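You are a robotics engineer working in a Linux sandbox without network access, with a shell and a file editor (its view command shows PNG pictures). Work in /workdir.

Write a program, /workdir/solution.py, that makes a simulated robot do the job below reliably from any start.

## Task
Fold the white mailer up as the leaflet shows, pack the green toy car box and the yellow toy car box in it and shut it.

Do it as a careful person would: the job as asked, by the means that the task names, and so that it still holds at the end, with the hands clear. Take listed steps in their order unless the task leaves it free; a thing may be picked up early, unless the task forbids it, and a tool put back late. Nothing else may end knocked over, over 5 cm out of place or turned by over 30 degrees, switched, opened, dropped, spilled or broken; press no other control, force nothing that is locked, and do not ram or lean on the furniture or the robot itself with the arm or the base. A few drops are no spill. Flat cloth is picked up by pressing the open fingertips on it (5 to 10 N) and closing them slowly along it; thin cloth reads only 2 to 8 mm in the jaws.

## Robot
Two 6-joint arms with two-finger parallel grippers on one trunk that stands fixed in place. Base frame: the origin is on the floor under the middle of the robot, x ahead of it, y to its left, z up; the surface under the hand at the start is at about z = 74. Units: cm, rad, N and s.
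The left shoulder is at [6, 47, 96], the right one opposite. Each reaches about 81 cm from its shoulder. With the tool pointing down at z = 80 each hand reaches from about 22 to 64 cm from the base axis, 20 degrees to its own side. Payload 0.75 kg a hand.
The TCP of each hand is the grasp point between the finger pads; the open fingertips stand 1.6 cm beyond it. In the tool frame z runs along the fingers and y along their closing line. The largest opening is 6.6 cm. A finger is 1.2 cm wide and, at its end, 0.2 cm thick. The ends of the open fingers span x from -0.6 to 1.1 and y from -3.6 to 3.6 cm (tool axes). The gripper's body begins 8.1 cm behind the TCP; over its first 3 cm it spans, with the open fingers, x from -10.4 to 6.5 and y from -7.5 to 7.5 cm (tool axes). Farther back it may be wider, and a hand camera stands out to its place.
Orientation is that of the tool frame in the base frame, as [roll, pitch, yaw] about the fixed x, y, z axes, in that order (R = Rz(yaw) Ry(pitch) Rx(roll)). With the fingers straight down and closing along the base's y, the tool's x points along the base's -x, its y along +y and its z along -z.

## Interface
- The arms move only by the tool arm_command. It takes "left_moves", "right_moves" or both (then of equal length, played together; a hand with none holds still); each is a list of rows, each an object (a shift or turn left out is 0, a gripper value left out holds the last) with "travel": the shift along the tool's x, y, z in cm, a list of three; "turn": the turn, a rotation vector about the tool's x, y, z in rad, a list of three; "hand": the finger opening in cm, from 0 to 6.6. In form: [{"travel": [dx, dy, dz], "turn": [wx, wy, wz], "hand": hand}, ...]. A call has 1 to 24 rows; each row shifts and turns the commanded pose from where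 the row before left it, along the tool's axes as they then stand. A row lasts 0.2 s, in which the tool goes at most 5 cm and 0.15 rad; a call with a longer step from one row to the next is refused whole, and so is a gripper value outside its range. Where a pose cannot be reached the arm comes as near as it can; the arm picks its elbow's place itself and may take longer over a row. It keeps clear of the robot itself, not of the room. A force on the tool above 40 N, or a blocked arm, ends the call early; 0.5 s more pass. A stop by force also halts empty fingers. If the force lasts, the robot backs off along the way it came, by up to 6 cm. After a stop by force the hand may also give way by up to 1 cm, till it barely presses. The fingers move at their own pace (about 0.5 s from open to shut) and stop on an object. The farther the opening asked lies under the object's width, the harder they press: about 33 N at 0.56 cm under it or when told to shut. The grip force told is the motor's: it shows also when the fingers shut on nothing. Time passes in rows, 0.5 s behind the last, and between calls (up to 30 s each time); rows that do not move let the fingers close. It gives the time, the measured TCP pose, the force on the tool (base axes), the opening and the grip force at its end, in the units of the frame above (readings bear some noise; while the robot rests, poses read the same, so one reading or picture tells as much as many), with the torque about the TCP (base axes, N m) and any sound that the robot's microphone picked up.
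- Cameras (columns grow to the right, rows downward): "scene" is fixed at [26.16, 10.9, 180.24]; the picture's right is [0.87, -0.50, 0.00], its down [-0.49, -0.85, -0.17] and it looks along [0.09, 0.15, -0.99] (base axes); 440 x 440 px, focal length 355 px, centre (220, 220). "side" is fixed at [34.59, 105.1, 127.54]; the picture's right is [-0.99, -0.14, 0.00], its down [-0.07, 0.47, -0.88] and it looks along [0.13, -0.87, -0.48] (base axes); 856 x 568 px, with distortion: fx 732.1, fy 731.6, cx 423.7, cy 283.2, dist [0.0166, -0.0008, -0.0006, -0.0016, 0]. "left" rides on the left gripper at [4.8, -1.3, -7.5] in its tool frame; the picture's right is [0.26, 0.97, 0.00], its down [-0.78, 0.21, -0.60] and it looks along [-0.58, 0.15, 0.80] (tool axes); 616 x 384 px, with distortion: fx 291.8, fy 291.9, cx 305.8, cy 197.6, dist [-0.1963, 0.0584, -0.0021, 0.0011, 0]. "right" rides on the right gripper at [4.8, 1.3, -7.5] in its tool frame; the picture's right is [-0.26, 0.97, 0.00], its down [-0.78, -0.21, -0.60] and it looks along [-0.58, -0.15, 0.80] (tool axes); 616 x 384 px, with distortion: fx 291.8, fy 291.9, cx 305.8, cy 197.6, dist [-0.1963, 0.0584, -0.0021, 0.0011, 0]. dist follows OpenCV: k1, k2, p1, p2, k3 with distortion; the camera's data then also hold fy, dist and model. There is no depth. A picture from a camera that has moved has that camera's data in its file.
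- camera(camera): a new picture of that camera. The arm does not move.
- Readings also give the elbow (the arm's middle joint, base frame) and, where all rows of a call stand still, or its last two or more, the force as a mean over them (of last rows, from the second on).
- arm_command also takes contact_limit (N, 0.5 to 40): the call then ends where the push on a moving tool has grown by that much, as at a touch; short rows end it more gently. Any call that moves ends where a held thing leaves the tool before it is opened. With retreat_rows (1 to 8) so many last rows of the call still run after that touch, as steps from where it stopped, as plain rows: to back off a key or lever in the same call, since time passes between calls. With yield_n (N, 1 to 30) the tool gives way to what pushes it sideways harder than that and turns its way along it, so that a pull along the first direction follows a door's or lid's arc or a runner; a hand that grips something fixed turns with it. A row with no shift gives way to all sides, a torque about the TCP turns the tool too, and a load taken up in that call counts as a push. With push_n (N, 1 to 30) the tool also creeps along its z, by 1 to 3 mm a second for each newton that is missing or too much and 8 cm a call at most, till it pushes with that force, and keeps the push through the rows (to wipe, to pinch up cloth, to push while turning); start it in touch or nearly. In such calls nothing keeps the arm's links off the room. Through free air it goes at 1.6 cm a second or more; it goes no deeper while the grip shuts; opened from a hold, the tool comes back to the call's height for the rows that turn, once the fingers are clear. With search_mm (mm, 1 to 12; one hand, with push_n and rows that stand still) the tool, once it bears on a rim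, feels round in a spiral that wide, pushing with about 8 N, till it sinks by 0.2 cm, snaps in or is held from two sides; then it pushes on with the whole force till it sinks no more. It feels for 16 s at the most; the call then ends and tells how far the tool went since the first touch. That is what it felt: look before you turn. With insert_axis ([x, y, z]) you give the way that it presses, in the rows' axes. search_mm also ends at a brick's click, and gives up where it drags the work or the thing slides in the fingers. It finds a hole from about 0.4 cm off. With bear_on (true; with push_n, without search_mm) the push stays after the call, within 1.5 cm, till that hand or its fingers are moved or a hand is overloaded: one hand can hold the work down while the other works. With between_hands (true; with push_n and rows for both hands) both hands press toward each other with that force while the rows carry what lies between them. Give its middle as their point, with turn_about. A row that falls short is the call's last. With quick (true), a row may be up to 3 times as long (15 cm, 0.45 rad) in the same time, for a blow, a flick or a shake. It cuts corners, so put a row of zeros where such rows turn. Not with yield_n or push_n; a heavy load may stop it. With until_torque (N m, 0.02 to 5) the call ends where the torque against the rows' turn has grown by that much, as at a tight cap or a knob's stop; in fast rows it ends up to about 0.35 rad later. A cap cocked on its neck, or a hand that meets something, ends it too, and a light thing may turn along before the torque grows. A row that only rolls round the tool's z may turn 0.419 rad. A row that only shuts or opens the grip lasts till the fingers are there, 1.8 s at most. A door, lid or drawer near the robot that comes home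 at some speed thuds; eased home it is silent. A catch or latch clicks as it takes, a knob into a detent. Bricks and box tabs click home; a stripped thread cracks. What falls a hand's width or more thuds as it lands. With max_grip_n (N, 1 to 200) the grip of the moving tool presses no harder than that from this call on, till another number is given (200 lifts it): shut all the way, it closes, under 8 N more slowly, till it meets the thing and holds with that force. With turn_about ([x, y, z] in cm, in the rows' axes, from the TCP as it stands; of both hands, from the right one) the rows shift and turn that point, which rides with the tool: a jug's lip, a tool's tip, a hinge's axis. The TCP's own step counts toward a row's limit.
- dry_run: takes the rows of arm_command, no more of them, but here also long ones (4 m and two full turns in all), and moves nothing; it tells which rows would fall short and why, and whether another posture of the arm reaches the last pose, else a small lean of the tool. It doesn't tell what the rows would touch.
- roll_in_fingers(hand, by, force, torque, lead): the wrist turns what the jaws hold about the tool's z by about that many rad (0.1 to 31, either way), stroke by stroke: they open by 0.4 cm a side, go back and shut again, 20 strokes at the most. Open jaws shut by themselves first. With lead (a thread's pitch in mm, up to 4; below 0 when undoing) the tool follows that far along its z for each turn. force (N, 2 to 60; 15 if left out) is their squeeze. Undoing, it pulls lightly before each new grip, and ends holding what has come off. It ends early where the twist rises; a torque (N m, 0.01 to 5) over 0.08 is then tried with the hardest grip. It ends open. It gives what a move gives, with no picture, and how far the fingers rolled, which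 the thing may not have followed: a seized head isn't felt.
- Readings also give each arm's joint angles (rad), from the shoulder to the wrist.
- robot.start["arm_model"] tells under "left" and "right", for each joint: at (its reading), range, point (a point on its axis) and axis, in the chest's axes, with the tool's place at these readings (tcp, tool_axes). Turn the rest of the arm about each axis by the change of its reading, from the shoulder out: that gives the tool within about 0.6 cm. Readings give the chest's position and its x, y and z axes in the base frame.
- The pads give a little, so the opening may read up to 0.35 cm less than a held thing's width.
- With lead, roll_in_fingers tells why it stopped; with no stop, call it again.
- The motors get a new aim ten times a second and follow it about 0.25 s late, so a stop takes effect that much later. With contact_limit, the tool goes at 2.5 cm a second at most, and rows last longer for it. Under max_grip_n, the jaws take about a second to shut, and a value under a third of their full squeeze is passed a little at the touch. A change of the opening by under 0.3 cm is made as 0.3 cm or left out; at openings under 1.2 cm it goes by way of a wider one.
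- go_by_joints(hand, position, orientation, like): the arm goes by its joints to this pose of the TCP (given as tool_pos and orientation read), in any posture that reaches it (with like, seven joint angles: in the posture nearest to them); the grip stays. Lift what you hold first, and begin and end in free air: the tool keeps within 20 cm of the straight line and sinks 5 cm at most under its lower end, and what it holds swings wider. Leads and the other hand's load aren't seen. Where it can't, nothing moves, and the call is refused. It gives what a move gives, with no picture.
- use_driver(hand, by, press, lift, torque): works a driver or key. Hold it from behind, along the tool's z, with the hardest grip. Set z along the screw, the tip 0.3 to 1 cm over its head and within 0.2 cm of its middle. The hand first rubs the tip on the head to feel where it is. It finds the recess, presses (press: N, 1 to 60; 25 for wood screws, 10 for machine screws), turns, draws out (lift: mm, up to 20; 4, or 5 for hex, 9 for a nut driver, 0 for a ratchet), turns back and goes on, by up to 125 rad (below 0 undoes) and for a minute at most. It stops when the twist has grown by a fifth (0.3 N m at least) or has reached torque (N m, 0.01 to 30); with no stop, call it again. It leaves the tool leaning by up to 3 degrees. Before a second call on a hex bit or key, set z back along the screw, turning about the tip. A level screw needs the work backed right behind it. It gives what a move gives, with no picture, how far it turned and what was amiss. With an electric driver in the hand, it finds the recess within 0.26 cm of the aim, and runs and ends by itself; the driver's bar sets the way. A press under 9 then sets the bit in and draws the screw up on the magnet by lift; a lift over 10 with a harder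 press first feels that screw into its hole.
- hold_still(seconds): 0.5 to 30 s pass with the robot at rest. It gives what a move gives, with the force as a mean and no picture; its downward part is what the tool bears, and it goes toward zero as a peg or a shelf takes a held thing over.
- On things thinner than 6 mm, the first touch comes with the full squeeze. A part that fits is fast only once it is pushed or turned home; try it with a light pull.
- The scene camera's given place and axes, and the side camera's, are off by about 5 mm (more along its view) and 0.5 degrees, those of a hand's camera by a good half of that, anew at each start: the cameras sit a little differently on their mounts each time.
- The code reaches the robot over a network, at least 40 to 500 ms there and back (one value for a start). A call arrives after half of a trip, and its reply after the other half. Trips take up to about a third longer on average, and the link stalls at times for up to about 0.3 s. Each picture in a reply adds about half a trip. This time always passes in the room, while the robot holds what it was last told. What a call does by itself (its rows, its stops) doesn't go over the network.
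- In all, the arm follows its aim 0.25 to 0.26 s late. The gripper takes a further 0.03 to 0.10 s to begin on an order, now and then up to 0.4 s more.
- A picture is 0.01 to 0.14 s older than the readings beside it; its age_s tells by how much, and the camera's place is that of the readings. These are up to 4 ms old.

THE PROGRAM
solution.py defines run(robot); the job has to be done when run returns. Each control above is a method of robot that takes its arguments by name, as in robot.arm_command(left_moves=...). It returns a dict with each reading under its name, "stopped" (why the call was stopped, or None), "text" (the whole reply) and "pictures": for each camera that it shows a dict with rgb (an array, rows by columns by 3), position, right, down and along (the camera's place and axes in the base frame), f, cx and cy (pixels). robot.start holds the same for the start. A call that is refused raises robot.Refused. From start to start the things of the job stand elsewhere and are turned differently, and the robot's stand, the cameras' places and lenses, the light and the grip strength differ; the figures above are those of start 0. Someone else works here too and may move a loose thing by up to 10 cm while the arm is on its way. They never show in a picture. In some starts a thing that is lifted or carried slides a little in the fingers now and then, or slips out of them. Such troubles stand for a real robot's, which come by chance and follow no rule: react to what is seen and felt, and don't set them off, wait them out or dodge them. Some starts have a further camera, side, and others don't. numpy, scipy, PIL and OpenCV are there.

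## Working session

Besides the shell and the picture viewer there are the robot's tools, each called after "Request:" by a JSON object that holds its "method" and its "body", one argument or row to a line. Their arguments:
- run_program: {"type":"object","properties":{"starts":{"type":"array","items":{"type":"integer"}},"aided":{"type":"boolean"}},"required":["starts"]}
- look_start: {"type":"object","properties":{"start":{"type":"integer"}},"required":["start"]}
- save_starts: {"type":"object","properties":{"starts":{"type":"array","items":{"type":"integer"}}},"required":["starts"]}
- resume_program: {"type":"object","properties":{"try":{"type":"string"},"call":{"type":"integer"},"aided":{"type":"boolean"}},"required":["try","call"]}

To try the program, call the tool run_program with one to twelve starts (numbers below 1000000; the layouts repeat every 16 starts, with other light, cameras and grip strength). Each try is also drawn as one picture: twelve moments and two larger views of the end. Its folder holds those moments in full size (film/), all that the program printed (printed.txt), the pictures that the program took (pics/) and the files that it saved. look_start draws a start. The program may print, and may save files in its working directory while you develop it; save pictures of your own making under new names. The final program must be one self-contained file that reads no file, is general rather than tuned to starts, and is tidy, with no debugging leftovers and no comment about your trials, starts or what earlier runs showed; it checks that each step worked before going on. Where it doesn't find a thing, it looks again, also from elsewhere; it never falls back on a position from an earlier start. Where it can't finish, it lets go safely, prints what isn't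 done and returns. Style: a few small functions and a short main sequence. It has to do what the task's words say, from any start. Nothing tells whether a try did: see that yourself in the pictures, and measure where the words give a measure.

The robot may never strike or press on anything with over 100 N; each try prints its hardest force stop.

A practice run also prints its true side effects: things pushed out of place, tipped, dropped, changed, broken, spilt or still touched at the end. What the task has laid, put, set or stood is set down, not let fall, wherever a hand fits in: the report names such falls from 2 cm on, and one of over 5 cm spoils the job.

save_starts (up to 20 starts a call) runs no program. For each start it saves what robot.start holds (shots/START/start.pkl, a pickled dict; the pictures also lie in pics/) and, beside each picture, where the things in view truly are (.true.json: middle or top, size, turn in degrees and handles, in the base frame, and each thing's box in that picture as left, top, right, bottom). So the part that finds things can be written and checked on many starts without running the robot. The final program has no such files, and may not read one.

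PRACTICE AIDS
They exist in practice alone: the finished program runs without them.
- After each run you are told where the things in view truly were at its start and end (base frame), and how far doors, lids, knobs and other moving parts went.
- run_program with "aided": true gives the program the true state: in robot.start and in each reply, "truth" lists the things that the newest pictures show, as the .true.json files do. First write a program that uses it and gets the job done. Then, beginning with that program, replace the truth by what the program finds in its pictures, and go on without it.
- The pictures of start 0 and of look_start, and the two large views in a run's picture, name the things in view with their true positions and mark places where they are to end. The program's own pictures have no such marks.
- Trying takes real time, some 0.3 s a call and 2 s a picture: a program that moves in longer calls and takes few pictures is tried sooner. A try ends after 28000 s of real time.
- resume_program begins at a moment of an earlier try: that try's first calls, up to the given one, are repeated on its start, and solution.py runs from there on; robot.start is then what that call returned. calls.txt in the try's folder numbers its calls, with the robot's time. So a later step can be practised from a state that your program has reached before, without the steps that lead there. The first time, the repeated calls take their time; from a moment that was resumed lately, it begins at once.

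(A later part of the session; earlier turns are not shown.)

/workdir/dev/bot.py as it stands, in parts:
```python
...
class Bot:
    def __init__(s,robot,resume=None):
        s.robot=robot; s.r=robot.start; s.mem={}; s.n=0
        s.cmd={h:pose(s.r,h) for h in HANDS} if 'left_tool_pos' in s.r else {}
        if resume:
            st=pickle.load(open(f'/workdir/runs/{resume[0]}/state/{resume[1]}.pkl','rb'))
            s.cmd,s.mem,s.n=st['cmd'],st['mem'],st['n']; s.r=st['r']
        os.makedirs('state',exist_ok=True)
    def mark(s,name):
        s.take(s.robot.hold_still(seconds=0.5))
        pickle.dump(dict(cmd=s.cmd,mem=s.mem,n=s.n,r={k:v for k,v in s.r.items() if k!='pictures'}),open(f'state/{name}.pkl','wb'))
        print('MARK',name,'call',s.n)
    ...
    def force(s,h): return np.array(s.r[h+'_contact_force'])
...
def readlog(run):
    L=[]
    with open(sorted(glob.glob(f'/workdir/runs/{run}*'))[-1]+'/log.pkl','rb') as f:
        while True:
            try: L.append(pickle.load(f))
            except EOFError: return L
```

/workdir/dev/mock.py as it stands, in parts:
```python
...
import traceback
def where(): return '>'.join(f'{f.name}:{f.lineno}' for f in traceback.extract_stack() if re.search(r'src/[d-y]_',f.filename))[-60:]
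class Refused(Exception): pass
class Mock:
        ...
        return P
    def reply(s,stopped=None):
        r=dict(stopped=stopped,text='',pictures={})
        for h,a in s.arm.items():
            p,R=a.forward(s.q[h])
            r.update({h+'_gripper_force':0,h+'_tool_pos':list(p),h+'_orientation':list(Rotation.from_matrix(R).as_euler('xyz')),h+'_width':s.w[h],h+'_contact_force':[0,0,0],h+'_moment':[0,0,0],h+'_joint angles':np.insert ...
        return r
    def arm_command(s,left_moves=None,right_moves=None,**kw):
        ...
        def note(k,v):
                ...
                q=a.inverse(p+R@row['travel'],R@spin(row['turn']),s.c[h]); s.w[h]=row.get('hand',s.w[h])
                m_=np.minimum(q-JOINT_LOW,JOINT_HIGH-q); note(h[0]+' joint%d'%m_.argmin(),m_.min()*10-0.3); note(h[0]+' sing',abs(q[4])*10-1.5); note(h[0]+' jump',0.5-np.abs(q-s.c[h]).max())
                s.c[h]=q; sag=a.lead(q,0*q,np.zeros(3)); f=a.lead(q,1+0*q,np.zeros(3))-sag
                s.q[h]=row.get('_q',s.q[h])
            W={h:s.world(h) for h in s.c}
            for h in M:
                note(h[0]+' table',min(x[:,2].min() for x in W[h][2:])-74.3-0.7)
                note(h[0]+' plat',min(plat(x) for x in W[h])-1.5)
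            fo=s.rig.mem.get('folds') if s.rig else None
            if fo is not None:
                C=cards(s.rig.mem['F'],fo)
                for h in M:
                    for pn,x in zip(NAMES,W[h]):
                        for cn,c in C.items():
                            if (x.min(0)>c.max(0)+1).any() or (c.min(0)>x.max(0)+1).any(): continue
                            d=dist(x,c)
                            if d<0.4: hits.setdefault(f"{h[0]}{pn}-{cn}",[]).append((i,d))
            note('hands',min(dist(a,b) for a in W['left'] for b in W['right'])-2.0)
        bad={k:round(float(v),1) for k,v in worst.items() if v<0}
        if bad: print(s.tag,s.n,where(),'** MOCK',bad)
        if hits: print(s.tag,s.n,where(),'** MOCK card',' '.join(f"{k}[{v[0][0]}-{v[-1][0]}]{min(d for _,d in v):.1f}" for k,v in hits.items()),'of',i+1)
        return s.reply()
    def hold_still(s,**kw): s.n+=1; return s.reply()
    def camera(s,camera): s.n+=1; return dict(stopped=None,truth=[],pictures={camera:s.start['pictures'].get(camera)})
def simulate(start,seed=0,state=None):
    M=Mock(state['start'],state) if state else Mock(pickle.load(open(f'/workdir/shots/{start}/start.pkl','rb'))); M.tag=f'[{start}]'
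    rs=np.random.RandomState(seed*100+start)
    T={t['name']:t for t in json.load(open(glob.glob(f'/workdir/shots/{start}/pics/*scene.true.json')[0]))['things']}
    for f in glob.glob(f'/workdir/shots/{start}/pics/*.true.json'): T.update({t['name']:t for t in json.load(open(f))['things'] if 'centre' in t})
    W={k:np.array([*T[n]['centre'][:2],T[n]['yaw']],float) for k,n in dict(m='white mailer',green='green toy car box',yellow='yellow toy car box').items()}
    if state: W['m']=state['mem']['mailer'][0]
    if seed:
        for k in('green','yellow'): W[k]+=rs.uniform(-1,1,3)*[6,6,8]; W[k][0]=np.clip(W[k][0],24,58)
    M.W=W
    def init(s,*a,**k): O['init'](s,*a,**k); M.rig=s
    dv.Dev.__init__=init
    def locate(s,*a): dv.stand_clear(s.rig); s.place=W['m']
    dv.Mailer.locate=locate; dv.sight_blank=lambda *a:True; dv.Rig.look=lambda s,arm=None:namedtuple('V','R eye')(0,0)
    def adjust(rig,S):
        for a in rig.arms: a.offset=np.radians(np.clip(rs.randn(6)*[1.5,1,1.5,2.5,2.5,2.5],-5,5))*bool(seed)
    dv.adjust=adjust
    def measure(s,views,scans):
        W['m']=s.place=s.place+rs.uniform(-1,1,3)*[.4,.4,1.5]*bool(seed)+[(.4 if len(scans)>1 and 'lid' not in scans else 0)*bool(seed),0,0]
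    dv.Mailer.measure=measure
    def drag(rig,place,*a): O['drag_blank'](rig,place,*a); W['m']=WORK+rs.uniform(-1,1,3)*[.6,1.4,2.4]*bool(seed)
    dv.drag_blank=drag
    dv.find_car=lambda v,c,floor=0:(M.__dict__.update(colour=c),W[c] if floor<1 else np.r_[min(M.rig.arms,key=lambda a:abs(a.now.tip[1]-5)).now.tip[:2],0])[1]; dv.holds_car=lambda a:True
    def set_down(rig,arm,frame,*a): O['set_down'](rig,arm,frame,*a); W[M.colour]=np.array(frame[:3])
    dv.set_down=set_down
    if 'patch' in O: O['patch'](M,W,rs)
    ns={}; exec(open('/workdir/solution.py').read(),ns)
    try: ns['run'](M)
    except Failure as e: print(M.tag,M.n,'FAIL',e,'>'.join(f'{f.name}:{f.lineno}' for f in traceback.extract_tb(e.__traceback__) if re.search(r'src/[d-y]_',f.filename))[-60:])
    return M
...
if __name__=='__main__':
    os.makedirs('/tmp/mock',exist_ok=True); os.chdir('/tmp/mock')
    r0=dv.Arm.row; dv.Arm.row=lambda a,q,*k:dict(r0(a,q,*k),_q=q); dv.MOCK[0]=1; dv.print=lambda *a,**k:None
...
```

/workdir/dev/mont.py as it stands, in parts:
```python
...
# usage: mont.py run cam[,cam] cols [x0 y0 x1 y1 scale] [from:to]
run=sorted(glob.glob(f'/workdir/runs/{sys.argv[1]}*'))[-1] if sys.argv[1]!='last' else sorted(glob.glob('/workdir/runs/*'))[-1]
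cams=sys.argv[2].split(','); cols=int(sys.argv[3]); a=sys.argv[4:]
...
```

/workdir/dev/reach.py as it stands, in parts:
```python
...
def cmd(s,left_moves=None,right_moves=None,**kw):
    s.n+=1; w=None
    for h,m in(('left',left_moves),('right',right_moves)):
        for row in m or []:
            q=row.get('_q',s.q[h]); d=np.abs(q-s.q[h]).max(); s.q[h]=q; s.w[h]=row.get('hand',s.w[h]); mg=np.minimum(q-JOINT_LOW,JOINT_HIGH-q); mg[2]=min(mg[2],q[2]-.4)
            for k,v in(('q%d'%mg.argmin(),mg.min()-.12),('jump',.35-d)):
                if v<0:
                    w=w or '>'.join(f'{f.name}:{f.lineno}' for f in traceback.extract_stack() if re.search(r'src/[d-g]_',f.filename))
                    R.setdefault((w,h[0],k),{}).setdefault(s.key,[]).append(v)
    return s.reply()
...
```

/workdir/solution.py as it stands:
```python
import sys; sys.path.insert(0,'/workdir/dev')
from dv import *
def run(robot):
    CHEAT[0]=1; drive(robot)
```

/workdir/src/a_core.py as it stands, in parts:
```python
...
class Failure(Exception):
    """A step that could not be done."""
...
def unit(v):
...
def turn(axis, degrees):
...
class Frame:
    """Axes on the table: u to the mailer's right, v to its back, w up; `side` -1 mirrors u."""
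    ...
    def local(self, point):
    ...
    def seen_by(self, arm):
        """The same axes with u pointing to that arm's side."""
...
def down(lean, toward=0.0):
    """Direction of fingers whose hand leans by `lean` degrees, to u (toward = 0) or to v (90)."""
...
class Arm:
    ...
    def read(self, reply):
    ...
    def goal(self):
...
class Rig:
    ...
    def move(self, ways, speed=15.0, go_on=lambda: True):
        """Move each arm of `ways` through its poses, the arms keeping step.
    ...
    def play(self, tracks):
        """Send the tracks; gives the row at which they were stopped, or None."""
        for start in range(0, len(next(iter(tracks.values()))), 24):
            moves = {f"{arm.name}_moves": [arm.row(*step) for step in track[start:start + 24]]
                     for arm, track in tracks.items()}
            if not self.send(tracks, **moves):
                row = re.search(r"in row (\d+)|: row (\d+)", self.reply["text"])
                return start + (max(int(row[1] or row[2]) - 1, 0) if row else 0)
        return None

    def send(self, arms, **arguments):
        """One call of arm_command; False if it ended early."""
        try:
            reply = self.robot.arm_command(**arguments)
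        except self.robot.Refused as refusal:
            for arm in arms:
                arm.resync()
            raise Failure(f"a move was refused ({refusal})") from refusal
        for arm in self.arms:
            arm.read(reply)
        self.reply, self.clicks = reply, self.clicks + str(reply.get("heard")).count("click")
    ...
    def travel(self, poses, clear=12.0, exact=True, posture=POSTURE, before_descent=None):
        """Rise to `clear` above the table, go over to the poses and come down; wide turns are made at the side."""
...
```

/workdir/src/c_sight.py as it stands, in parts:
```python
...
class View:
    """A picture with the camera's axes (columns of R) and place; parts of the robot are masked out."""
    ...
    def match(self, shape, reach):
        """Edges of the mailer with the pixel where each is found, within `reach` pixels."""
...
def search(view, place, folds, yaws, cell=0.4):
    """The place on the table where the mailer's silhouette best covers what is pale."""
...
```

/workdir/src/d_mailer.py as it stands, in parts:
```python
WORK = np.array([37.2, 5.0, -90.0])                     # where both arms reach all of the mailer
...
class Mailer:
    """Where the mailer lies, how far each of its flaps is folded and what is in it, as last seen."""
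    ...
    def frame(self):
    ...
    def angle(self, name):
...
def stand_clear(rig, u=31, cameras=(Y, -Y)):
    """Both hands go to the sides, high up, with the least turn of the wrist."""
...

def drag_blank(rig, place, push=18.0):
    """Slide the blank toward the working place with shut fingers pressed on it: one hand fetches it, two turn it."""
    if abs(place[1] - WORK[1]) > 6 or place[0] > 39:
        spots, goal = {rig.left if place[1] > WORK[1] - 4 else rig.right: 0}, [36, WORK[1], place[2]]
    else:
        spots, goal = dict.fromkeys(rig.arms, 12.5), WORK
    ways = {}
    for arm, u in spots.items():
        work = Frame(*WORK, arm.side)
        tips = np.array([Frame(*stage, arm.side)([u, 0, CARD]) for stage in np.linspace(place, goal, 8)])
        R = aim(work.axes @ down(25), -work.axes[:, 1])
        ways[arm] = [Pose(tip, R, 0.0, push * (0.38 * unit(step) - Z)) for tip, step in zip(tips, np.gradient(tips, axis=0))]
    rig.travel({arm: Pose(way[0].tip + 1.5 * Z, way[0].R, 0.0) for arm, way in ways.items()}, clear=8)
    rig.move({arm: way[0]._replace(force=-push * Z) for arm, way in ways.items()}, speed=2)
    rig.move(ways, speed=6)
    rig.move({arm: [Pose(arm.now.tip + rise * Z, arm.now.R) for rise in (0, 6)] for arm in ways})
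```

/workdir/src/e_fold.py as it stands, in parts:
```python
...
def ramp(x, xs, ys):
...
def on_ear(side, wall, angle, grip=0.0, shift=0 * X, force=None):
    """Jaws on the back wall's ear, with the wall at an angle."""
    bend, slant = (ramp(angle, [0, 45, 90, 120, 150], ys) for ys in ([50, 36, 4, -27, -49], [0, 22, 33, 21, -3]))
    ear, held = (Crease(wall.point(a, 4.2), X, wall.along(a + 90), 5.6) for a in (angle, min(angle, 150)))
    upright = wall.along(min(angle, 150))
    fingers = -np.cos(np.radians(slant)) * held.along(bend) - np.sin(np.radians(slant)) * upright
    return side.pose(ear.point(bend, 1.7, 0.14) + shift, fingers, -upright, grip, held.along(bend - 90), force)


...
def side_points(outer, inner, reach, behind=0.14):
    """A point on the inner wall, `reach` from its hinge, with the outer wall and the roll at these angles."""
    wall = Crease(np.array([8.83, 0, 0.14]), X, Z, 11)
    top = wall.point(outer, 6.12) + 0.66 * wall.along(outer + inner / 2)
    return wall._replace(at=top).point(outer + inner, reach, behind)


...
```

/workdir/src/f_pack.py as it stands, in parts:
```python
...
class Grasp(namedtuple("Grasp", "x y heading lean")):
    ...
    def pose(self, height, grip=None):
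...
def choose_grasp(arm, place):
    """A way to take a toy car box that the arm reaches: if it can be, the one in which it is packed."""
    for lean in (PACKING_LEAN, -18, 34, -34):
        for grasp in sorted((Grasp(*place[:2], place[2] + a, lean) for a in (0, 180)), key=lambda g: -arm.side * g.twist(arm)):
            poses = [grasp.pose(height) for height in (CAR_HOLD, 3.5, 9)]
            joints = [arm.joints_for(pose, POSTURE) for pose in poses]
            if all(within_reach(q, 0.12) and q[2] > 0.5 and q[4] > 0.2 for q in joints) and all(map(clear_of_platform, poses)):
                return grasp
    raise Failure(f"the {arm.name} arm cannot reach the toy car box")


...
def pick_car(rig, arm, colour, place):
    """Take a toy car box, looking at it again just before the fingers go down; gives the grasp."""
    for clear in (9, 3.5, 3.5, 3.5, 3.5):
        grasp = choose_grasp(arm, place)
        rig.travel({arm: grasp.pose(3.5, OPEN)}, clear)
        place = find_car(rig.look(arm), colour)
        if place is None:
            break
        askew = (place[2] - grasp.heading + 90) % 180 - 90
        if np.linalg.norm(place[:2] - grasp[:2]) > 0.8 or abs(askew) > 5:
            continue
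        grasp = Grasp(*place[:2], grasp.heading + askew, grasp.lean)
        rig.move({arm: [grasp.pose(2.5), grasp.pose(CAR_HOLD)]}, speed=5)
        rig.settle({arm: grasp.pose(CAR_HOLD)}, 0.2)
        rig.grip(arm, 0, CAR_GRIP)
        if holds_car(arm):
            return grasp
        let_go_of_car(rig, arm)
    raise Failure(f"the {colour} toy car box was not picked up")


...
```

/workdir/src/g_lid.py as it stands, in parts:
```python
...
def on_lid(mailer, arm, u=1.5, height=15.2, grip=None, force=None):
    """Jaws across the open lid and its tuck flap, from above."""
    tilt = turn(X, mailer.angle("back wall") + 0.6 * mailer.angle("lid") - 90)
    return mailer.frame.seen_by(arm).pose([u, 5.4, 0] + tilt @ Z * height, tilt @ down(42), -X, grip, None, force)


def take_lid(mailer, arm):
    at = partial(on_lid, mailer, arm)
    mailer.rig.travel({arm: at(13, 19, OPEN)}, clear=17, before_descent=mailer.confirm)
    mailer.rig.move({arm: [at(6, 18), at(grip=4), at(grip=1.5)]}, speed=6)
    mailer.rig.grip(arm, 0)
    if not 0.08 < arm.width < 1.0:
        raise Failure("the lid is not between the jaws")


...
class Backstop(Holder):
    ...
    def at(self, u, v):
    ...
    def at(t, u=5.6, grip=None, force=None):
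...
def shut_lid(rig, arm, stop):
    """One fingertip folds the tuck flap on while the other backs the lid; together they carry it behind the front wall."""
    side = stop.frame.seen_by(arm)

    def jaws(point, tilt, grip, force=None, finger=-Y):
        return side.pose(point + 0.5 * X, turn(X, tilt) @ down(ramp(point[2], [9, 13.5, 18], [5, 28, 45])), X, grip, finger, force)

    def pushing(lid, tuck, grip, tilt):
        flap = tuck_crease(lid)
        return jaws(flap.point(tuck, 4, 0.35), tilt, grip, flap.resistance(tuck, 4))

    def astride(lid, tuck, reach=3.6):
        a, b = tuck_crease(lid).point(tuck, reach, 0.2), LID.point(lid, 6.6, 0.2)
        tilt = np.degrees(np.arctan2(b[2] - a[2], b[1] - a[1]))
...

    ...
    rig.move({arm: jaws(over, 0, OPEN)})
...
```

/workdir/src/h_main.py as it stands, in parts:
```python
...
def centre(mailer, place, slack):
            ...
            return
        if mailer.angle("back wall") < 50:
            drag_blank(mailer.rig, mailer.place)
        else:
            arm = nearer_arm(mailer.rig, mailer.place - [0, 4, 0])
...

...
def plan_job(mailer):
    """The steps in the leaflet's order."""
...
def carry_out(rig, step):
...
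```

```bash
cd /workdir; cat > dev/dv.py <<'E'
"""dev helpers on top of src/*.py"""
import sys,os,re,pickle,glob,json,traceback,builtins
for _f in sorted(glob.glob('/workdir/src/[a-y]_*.py')): exec(compile(open(_f).read(),_f,'exec'))
QUIET=[0]; MOCK=[0]
def print(*a,**k):
    if MOCK[0]: return
    if QUIET[0]:
        with open('dev.txt','a') as o: builtins.print(*a,**k,file=o)
    else: builtins.print(*a,**k)
np.set_printoptions(precision=2,suppress=True,linewidth=200)
def site(frames=None): return '>'.join(f'{f.name}:{f.lineno}' for f in frames or traceback.extract_stack() if re.search(r'src/[d-g]_',f.filename))
def tfolds(T):
    if isinstance(T,list): T={t['name'].replace('white mailer ',''):t for t in T}
    K={k.replace('lid wing','wing').replace('tuck flap','tuck'):t['now'] for k,t in T.items() if 'now' in t}
    if 'white mailer' in T and 'yaw' in T['white mailer']:
        v=turn(Z,T['white mailer']['yaw'])[:,1]
        def ang(k,out):
            a=np.array(T[k]['axis']); a=a*(1 if abs(a[2])>.3 and a[2]>0 or abs(a[2])<=.3 and a@v*out*(1 if T[k]['pivot'][2]<76 and (np.array(T[k]['pivot'])-T['white mailer']['centre'])@v*out>5.4 else -1)>0 else -1)
            return float(np.degrees(np.arctan2(a[2],a@v*out)))
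        for h in('left','right'):
            for e,out in(('front',-1),('back',1)):
                if f'{h} {e} ear' in T and f'{e} wall' not in K: K[f'{e} wall']=ang(f'{h} {e} ear',out)
        for h in('left','right'):
            if f'{h} lid wing' in T and 'lid' not in K and 'back wall' in K: K['lid']=(ang(f'{h} lid wing',1)-K['back wall']+90)%360-90
    return K
class Counter:
    def __init__(s,robot): s.r=robot; s.n=0; s.K={}; s.T={}; s.start=robot.start; s.Refused=robot.Refused; s.m=None
    def __getattr__(s,k):
        f=getattr(s.r,k)
        def g(**kw):
            r=f(**kw); s.n+=1
            if MOCK[0]: return r
            if 'truth' in r and r.get('pictures'):
                s.truth=r['truth']; s.K.update(tfolds(s.truth)); s.T.update({t['name'].replace('white mailer ',''):t for t in s.truth})
            with open('log.pkl','ab') as o: pickle.dump(dict(n=s.n,kind=k,kw=kw,r={a:b for a,b in r.items() if a!='pictures'},site=site(),place=s.m.place,K=dict(s.K),arms={a.name:(a.offset,a.aimed,a.push) for a in s.m.rig.arms}),o)
            extra=[l[:150] for l in r.get('text','').split('\n') if l and not re.match(r'(t:|left_|right_|chest|stops so|left joints|right joints)',l)] if k!='camera' else []
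            if extra: print(s.n,'>>',site(),extra)
            return r
        return g
def readlog(run):
    L=[]
    with open(sorted(glob.glob(f'/workdir/runs/{run}*'))[-1]+'/log.pkl','rb') as f:
        while True:
            try: L.append(pickle.load(f))
            except EOFError: return L
AB={n:''.join(w[0] for w in n.split())+('g' if 'wing' in n else '') for n in PANELS}
_measure=Mailer.measure
def measure(s,views,expected,scans):
    before=s.place.copy(),dict(s.folds); _measure(s,views,expected,scans); c=s.rig.robot
    if MOCK[0]: return
    tp=np.array([*c.T['white mailer']['centre'][:2],c.T['white mailer']['yaw']]) if c.T else s.place
    with open('views.pkl','ab') as o: pickle.dump((c.n,[(v.raw,v.R,v.eye,v.hidden) for v in views],expected,scans,before,tp,dict(c.K)),o)
    K=c.K or s.folds; told=s.__dict__.setdefault('told',{}); err=lambda k:s.angle(k)-K[k]; e=(s.place-tp+[0,0,180])%[999,999,360]; e=np.r_[(s.place-tp)[:2],e[2]-180]
    print(c.n,'SEEN',tp.round(1),e.round(1) if np.abs(e/[.5,.5,1.5]).max()>1 else '',' '.join(f"{AB[k]}{a:.0f}"+(f"{err(k):+.0f}" if abs(err(k))>4.5 else '') for k,a in K.items() if abs(a-told.get(k,0))>3 or (any(k in x[0] for x in scans) and abs(err(k))>4.5)))
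    told.update(K)
Mailer.measure=measure
_view=View.__init__
def view(s,picture,*a): _view(s,picture,*a); s.raw=picture
View.__init__=view
_flick=flick
def flick(rig,arm,holder,at,crease,width,effort):
    r=_flick(rig,arm,holder,at,crease,width,effort); c=rig.robot
    if c.T:
        c.camera(camera=arm.name); k={6.01:'front wall',4.91:'right back ear',5.7:arm.name+' inner wall'}[width]
        print(c.n,'FLICK',AB[k],round(c.K.get(k,-99)),(r.at-crease.at).round(2))
    return r
_back=back_off
def back_off(rig):
    print(rig.robot.n,'BACKOFF',site(traceback.extract_tb(sys.exc_info()[2]))); _back(rig)
SHORT='survey1 parkg parky fetch survey2 front back rears lears walls lside rside green yellow lwing rwing shut'.split()
def setup(robot,resume=None):
    c=Counter(robot); QUIET[0]=1; st=None
    if resume:
        st=pickle.load(open(glob.glob(f'/workdir/runs/{resume[0]}*')[0]+f'/state/{resume[1]}.pkl','rb'))
        c.n=st['n']; c.start=st['start']; c.K=st.get('K',{})
    b=Rig(c); m=c.m=Mailer(b); robot.rig=b
    if st:
        for a in b.arms: a.__dict__.update(st[a.name])
        m.place,m.folds,b.scene_pose,m.contents=st['mailer']
    return b,m
def mark(b,m,name):
    if MOCK[0]: return
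    r=b.robot.hold_still(seconds=0.5); [a.read(r) for a in b.arms]; os.makedirs('state',exist_ok=True)
    pickle.dump(dict(n=b.robot.n,start=dict(b.robot.start),K=b.robot.K,mailer=(m.place,m.folds,b.scene_pose,m.contents),left=b.left.__dict__,right=b.right.__dict__),open(f'state/{name}.pkl','wb'))
    print('MARK',name,b.robot.n)
def drive(robot,resume=None,until=None):
    b,m=setup(robot,resume); S=dict(zip(SHORT,plan_job(m)))
    for k in SHORT[SHORT.index(resume[1])+1 if resume else 0:]:
        try: carry_out(b,S[k])
        except Failure as e:
            print('FAILED',k,e); builtins.print('FAILED',k,e); back_off(b); return
        mark(b,m,k)
        if k==until: break
E
cat > dev/tr.py <<'E'
"""trace of tips: tr.py run from to"""
import sys; sys.path.insert(0,'/workdir/dev')
from dv import *
a=sys.argv; st=pickle.load(open(glob.glob(sorted(glob.glob(f"/workdir/runs/{a[1]}*"))[-1]+"/state/*.pkl")[0] if len(a)<5 else glob.glob(f"/workdir/runs/{a[4]}/state/*.pkl")[0],"rb"))
A={h:Arm(h,st['start']) for h in('left','right')}; f=lambda p,d=1:' '.join(f'{x:.{d}f}' for x in p)
for l in readlog(a[1]):
    if l['kind']!='arm_command' or not int(a[2])<=l['n']<=int(a[3]): continue
    o=''; F=Frame(*l['place'])
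    for h,m in A.items():
        m.read(l['r']); m.offset,m.aimed,_=l['arms'][h]
        if h+'_moves' in l['kw']:
            p=m.now; e=(p.tip-m.goal.tip)@F.axes
            o+=f" | {h[0]}{len(l['kw'][h+'_moves'])} {f(F.local(p.tip))} w{m.width:.2f} F {f(m.force@F.axes,0)}"+(f" err {f(e)}" if np.abs(e).max()>.35 else '')
    print(l['n'],l['site'].split('>')[-2 if 'against' in l['site'] else -1],o)
E
cat > dev/summ.py <<'E'
"""compact summary of runs: summ.py NNN [full]"""
import sys,glob,re
for d in sorted(glob.glob(f'/workdir/runs/{sys.argv[1]}*')):
    o=[]
    for l in open(d+'/dev.txt'):
        l=l.strip()
        if l.startswith('MARK'): o.append('<%s %s>'%tuple(l.split()[1:])+('\n ' if len(sys.argv)>2 else ''))
        elif 'FLICK' in l: o.append('flick %s%s'%tuple(l.split()[2:4]))
        elif 'SEEN' in l: o.append(re.sub(r'\s+',' ',l.split('SEEN')[1]).strip().replace('[ ','[').replace('. ',' '))
        elif '>>' in l:
            n,_,s,t=l.split(' ',3); t=t.replace('the force on the tool passed its limit at','force').replace('out of reach, approached as far as the arm can','OOR')
            o.append('click'*0+'k%d'%t.count('click') if t.startswith("['heard: click") else f"\n  !{n} {s.split('>')[-2 if 'against' in s else -1]} {t[2:62]}\n ")
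        else: o.append('\n  '+l[:150]+'\n ')
    print(d.split('/')[-1],re.sub(r'\n +\n','\n',' '.join(o)))
E
python3 - <<'E'
p='/workdir/dev/mock.py'; s=open(p).read()
a=s.index("            fo=s.rig.mem"); b=s.index("            note('hands'")
s=s[:a]+s[b:]
s=s.replace("def where(): return '>'.join(f'{f.name}:{f.lineno}' for f in traceback.extract_stack() if re.search(r'src/[d-y]_',f.filename))[-60:]","def where(): return site()[-60:]")
s=s.replace("h+'_gripper_force':0","h+'_gripper_force':9").replace("h+'_width':s.w[h]","h+'_width':max(s.w[h],s.thick(h))")
s=s.replace("    def reply(s","    def thick(s,h):\n        w=site()\n        return .9 if 'roll_side' in w else .18 if 'take_' in w else 0\n    def reply(s")
a=s.index("def simulate")
s=s[:a]+'''def simulate(start,seed=0):
    M=Mock(pickle.load(open(f'/workdir/shots/{start}/start.pkl','rb'))); M.tag=f'[{start}]'
    rs=np.random.RandomState(seed*100+start); T={}
    for f in glob.glob(f'/workdir/shots/{start}/pics/*.true.json'): T.update({t['name']:t for t in json.load(open(f))['things'] if 'centre' in t})
    W={k:np.array([*T[n]['centre'][:2],T[n]['yaw']],float) for k,n in dict(m='white mailer',green='green toy car box',yellow='yellow toy car box').items()}
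    if seed:
        for k in('green','yellow'): W[k]+=rs.uniform(-1,1,3)*[6,6,8]; W[k][0]=np.clip(W[k][0],24,58)
    def locate(s,*a): dv.stand_clear(s.rig); s.place=W['m']
    dv.Mailer.locate=locate; dv.Mailer.confirm=lambda s:None; dv.sight_blank=lambda *a:True; dv.Rig.look=lambda s,arm=None:namedtuple('V','R eye')(0,0)
    def adjust(rig,S):
        for a in rig.arms: a.offset=np.radians(np.clip(rs.randn(6)*[1.5,1,1.5,2.5,2.5,2.5],-5,5))*bool(seed)
    dv.adjust=adjust
    def measure(s,views,expected,scans):
        W['m']=s.place=s.place+rs.uniform(-1,1,3)*[.4,.5,2]*bool(seed)+[(.4 if len(scans)>1 and 'lid' not in scans[0][0] else 0)*bool(seed),0,0]
        s.folds={**s.folds,**expected}
        if any('ear' in k for k in expected): s.folds.update({'front wall':rs.uniform(62,80),'back wall':rs.uniform(58,75)})
        elif len(scans)==2 and not expected and 'front wall' in scans[1][0] and 'right front ear' in s.folds and 'left front ear' in s.folds: s.folds.update({'front wall':82,'back wall':82})
        if any('outer' in k for k in expected): s.folds.update({'front wall':88,'back wall':88})
    dv.Mailer.measure=measure
    def drag(rig,place,*a): O['drag_blank'](rig,place,*a); W['m']=rig.robot.m.place=WORK+rs.uniform(-1,1,3)*[.6,1.4,2.4]*bool(seed)
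    dv.drag_blank=drag
    dv.find_car=lambda v,c,floor=0:(M.__dict__.update(colour=c),W[c] if floor<1 else np.r_[min(M.rig.arms,key=lambda a:abs(a.now.tip[1]-5)).now.tip[:2],0])[1]; dv.holds_car=lambda a:True
    def set_down(rig,arm,frame,*a): O['set_down'](rig,arm,frame,*a); W[M.colour]=np.array(frame[:3])
    dv.set_down=set_down
    def back(rig): e=sys.exc_info(); print(M.tag,M.n,'FAIL',e[1],site(traceback.extract_tb(e[2]))[-70:]); raise KeyboardInterrupt
    dv.back_off=back
    try: dv.drive(M)
    except KeyboardInterrupt: pass
    return M
O=dict(drag_blank=dv.drag_blank,set_down=dv.set_down)
os.makedirs('/tmp/mock',exist_ok=True); os.chdir('/tmp/mock')
r0=dv.Arm.row; dv.Arm.row=lambda a,q,*k:dict(r0(a,q,*k),_q=q); dv.MOCK[0]=1
if __name__=='__main__':
    for k in eval(sys.argv[1]) if len(sys.argv)>1 else [14]: M=simulate(k,int(sys.argv[2]) if len(sys.argv)>2 else 0)
    print('mock done',M.n,'calls',M.rows,'rows')
'''
open(p,'w').write(s)
p='/workdir/dev/reach.py'; s=open(p).read()
a=s.index("os.chdir"); b=s.index("R={}")
s=s[:a]+s[b:]; open(p,'w').write(s)
E
time python3 dev/mock.py '[14]' 2>&1 | cut -c1-170 | tail -30
```

```text
[14] 72 fold_front_wall:92>against:40 ** MOCK {'hands': -0.7}
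[14] 73 fold_front_wall:93 ** MOCK {'hands': -0.5}
[14] 74 fold_front_wall:93 ** MOCK {'hands': -0.5}
[14] 75 fold_front_wall:94>against:40 ** MOCK {'hands': -0.7}
[14] 197 stand_wall:177 ** MOCK {'l sing': -1.4}
[14] 201 stand_wall:178>against:40 ** MOCK {'l plat': -0.1}
[14] 205 stand_wall:177 ** MOCK {'l sing': -1.4}
mock done 422 calls 3893 rows
real	0m19.802s
user	0m18.652s
sys	0m0.185s
```

```bash
cd /workdir; time python3 dev/reach.py 'range(1,25)' 2>&1 | cut -c1-170 | tail -30
```

```text
[3] 11 FAIL the right arm cannot reach the toy car box pick_car:59>choose_grasp:32
[6] 170 FAIL the right arm cannot reach [52.  1. 91.] take_lid:17
[8] 199 FAIL the right arm cannot reach [51.  1. 91.] take_lid:17
[14] 169 FAIL the right arm cannot reach [49.  2. 88.] take_lid:17
[15] 169 FAIL the right arm cannot reach [50. -0. 91.] take_lid:17
[2] 171 FAIL the right arm cannot reach [52. -3. 90.] take_lid:17
[3] 11 FAIL the right arm cannot reach the toy car box pick_car:59>choose_grasp:32
__init__:56 l q1 2 -0.01
shut_lid:109>leave:63 l q1 3 -0.04
stand_clear:86 r q2 2 -0.02
fold_back_wall:147>against:40 r q5 8 -0.05
fold_back_wall:148 r q5 8 -0.05
fold_back_wall:149>against:40 r q5 8 -0.04
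stand_wall:178>against:40 l q5 2 -0.02
roll_side:222>against:40 r jump 1 -0.01
stand_wall:178>against:40 l q1 1 -0.0
real	1m28.862s
user	1m25.823s
sys	0m0.405s
```

```bash
cd /workdir; python3 - <<'E'
p='src/f_pack.py'; s=open(p).read()
s=s.replace('''    raise Failure(f"the {arm.name} arm cannot reach the toy car box")
''','''    return None


def draw_nearer(rig, arm, place):
    """Slide a toy car box toward the middle of the arm's reach, with shut fingers resting on it."""
    x, y = place[:2] - (arm.mirror @ SHOULDER)[:2]
    frame, lean = Frame(*place[:2], np.degrees(np.arctan2(y, x))), ramp(np.hypot(x, y), [40, 62], [0, 35])
    top, shift = frame.pose(CAR[2] * Z, down(lean, 180), X), 8 * unit((arm.home - frame.origin) * [1, 1, 0])
    rig.travel({arm: top._replace(tip=top.tip + Z)}, clear=8)
    way = [(0, -6 * Z), (shift, shift / 4 - 6 * Z), (shift, None), (shift + 7 * Z, None)]
    rig.move({arm: [top._replace(tip=top.tip + step, force=force) for step, force in way]}, speed=4)
''')
s=s.replace('''        grasp = choose_grasp(arm, place)
        rig.travel''','''        grasp = choose_grasp(arm, place)
        if grasp is None:
            draw_nearer(rig, arm, place)
            break
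        rig.travel''')
s=s.replace('''if it can be, the one in which it is packed."""''','''if it can be, the one in which it is packed; or None."""''')
open(p,'w').write(s)
p='src/g_lid.py'; s=open(p).read()
s=s.replace('''    tilt = turn(X, mailer.angle("back wall") + 0.6 * mailer.angle("lid") - 90)
    return mailer.frame.seen_by(arm).pose([u, 5.4, 0] + tilt @ Z * height, tilt @ down(42), -X, grip, None, force)
''','''    tilt = mailer.angle("back wall") + 0.6 * mailer.angle("lid") - 90
    point = np.array([u, 5.4, 0]) + turn(X, tilt) @ Z * height
    return mailer.frame.seen_by(arm).pose(point, turn(X, max(tilt, -12)) @ down(42), -X, grip, None, force)
''')
s=s.replace('''    mailer.rig.travel({arm: at(13, 19, OPEN)}, clear=17, before_descent=mailer.confirm)
    mailer.rig.move({arm: [at(6, 18), at(grip=4), at(grip=1.5)]}, speed=6)''','''    mailer.rig.travel({arm: at(13, 19, OPEN)}, clear=16, before_descent=mailer.confirm)
    mailer.rig.move({arm: [at(6, 18), at(grip=5), at(grip=1.5)]}, speed=6)''')
open(p,'w').write(s)
p='dev/mock.py'; s=open(p).read()
s=s.replace("    def back(rig): e=sys.exc_info(); print(","    def nearer(rig,arm,place): O['draw_nearer'](rig,arm,place); W[M.colour][:2]+=8*unit(arm.home[:2]-place[:2])\n    dv.draw_nearer=nearer\n    def back(rig):\n        e=sys.exc_info()\n        if 'not picked' in str(e[1]): print(M.tag,'drawn'); return\n        print(").replace("O=dict(","O=dict(draw_nearer=dv.draw_nearer,")
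open(p,'w').write(s)
E
python3 dev/reach.py '[3,6,8,14,15,18,19]' 2>&1 | cut -c1-170 | tail -30
```

```text
[3] 18 FAIL the right arm cannot reach [ 48. -10.  76.] pick_car:71>draw_nearer:42
[6] 170 FAIL the right arm cannot reach [52.  1. 91.] take_lid:18
[8] 199 FAIL the right arm cannot reach [49.  5. 88.] take_lid:18
[2] 173 FAIL the right arm cannot reach [50.  4. 88.] leave_lid:27
[3] 18 FAIL the right arm cannot reach [ 49. -11.  76.] pick_car:71>draw_nearer:42
pick_car:71>draw_nearer:40 r q5 2 -0.05
stand_clear:86 r q2 1 -0.02
fold_back_wall:147>against:40 r q5 4 -0.05
fold_back_wall:148 r q5 4 -0.05
fold_back_wall:149>against:40 r q5 4 -0.04
take_lid:18 r q2 1 -0.12
take_lid:19 r q2 1 -0.12
leave_lid:27 r q2 1 -0.02
shut_lid:110>leave:64 l q1 1 -0.01
```

```bash
cd /workdir; python3 - <<'E'
p='src/f_pack.py'; s=open(p).read()
s=s.replace("down(lean, 180), X), 8 * unit","down(lean, 180), -X), 8 * unit"); open(p,'w').write(s)
p='src/g_lid.py'; s=open(p).read()
s=s.replace("turn(X, max(tilt, -12)) @ down(42)","down(42)"); open(p,'w').write(s)
p='src/d_mailer.py'; s=open(p).read()
a=s.index("def drag_blank"); b=s.index("    ways = {}")
s=s[:a]+'''def drag_blank(mailer, goal, push=18.0):
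    """Slide the mailer toward a place with shut fingers pressed on it: one hand fetches it, two turn it."""
    rig, place = mailer.rig, mailer.place
    if mailer.angle("back wall") < 20 and (abs(place[1] - goal[1]) > 6 or place[0] > 39):
        spots, goal = {rig.left if place[1] > goal[1] - 4 else rig.right: 0}, [36, goal[1], place[2]]
    else:
        spots = dict.fromkeys(rig.arms, 12.5)
'''+s[b:]
open(p,'w').write(s)
p='src/h_main.py'; s=open(p).read()
s=s.replace('''        if mailer.angle("back wall") < 50:
            drag_blank(mailer.rig, mailer.place)
''','''        if mailer.angle("back wall") < 74 or mailer.angle("left outer wall") < 10:
            drag_blank(mailer, place)
''').replace("            drag_blank(mailer.rig, mailer.place)\n","            drag_blank(mailer, WORK)\n")
open(p,'w').write(s)
p='dev/mock.py'; s=open(p).read()
s=s.replace("def drag(rig,place,*a): O['drag_blank'](rig,place,*a); W['m']=rig.robot.m.place=WORK+","def drag(m,goal): O['drag_blank'](m,goal); W['m']=m.place=goal+"); open(p,'w').write(s)
E
python3 dev/reach.py '[3,6,8,14,15,18,19]' 2>&1 | cut -c1-170 | tail -30
cat > solution.py <<'E'
import sys; sys.path.insert(0,'/workdir/dev')
from dv import *
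def run(robot):
    drive(robot)
E
```

```text
[3] drawn
[3] drawn
shut_lid:110>leave:64 l q1 2 -0.05
stand_clear:86 r q2 1 -0.02
fold_back_wall:147>against:40 r q5 5 -0.05
fold_back_wall:148 r q5 5 -0.05
fold_back_wall:149>against:40 r q5 5 -0.05
__init__:57 l q1 1 -0.02
__init__:58 l q1 1 -0.0
crease_tuck:78>against:40 l q1 1 -0.0
crease_tuck:79>against:40 l q1 1 -0.0
shut_lid:104>against:40 l q1 1 -0.0
shut_lid:105>against:40 l q1 1 -0.0
shut_lid:107>against:40 l q1 1 -0.0
```

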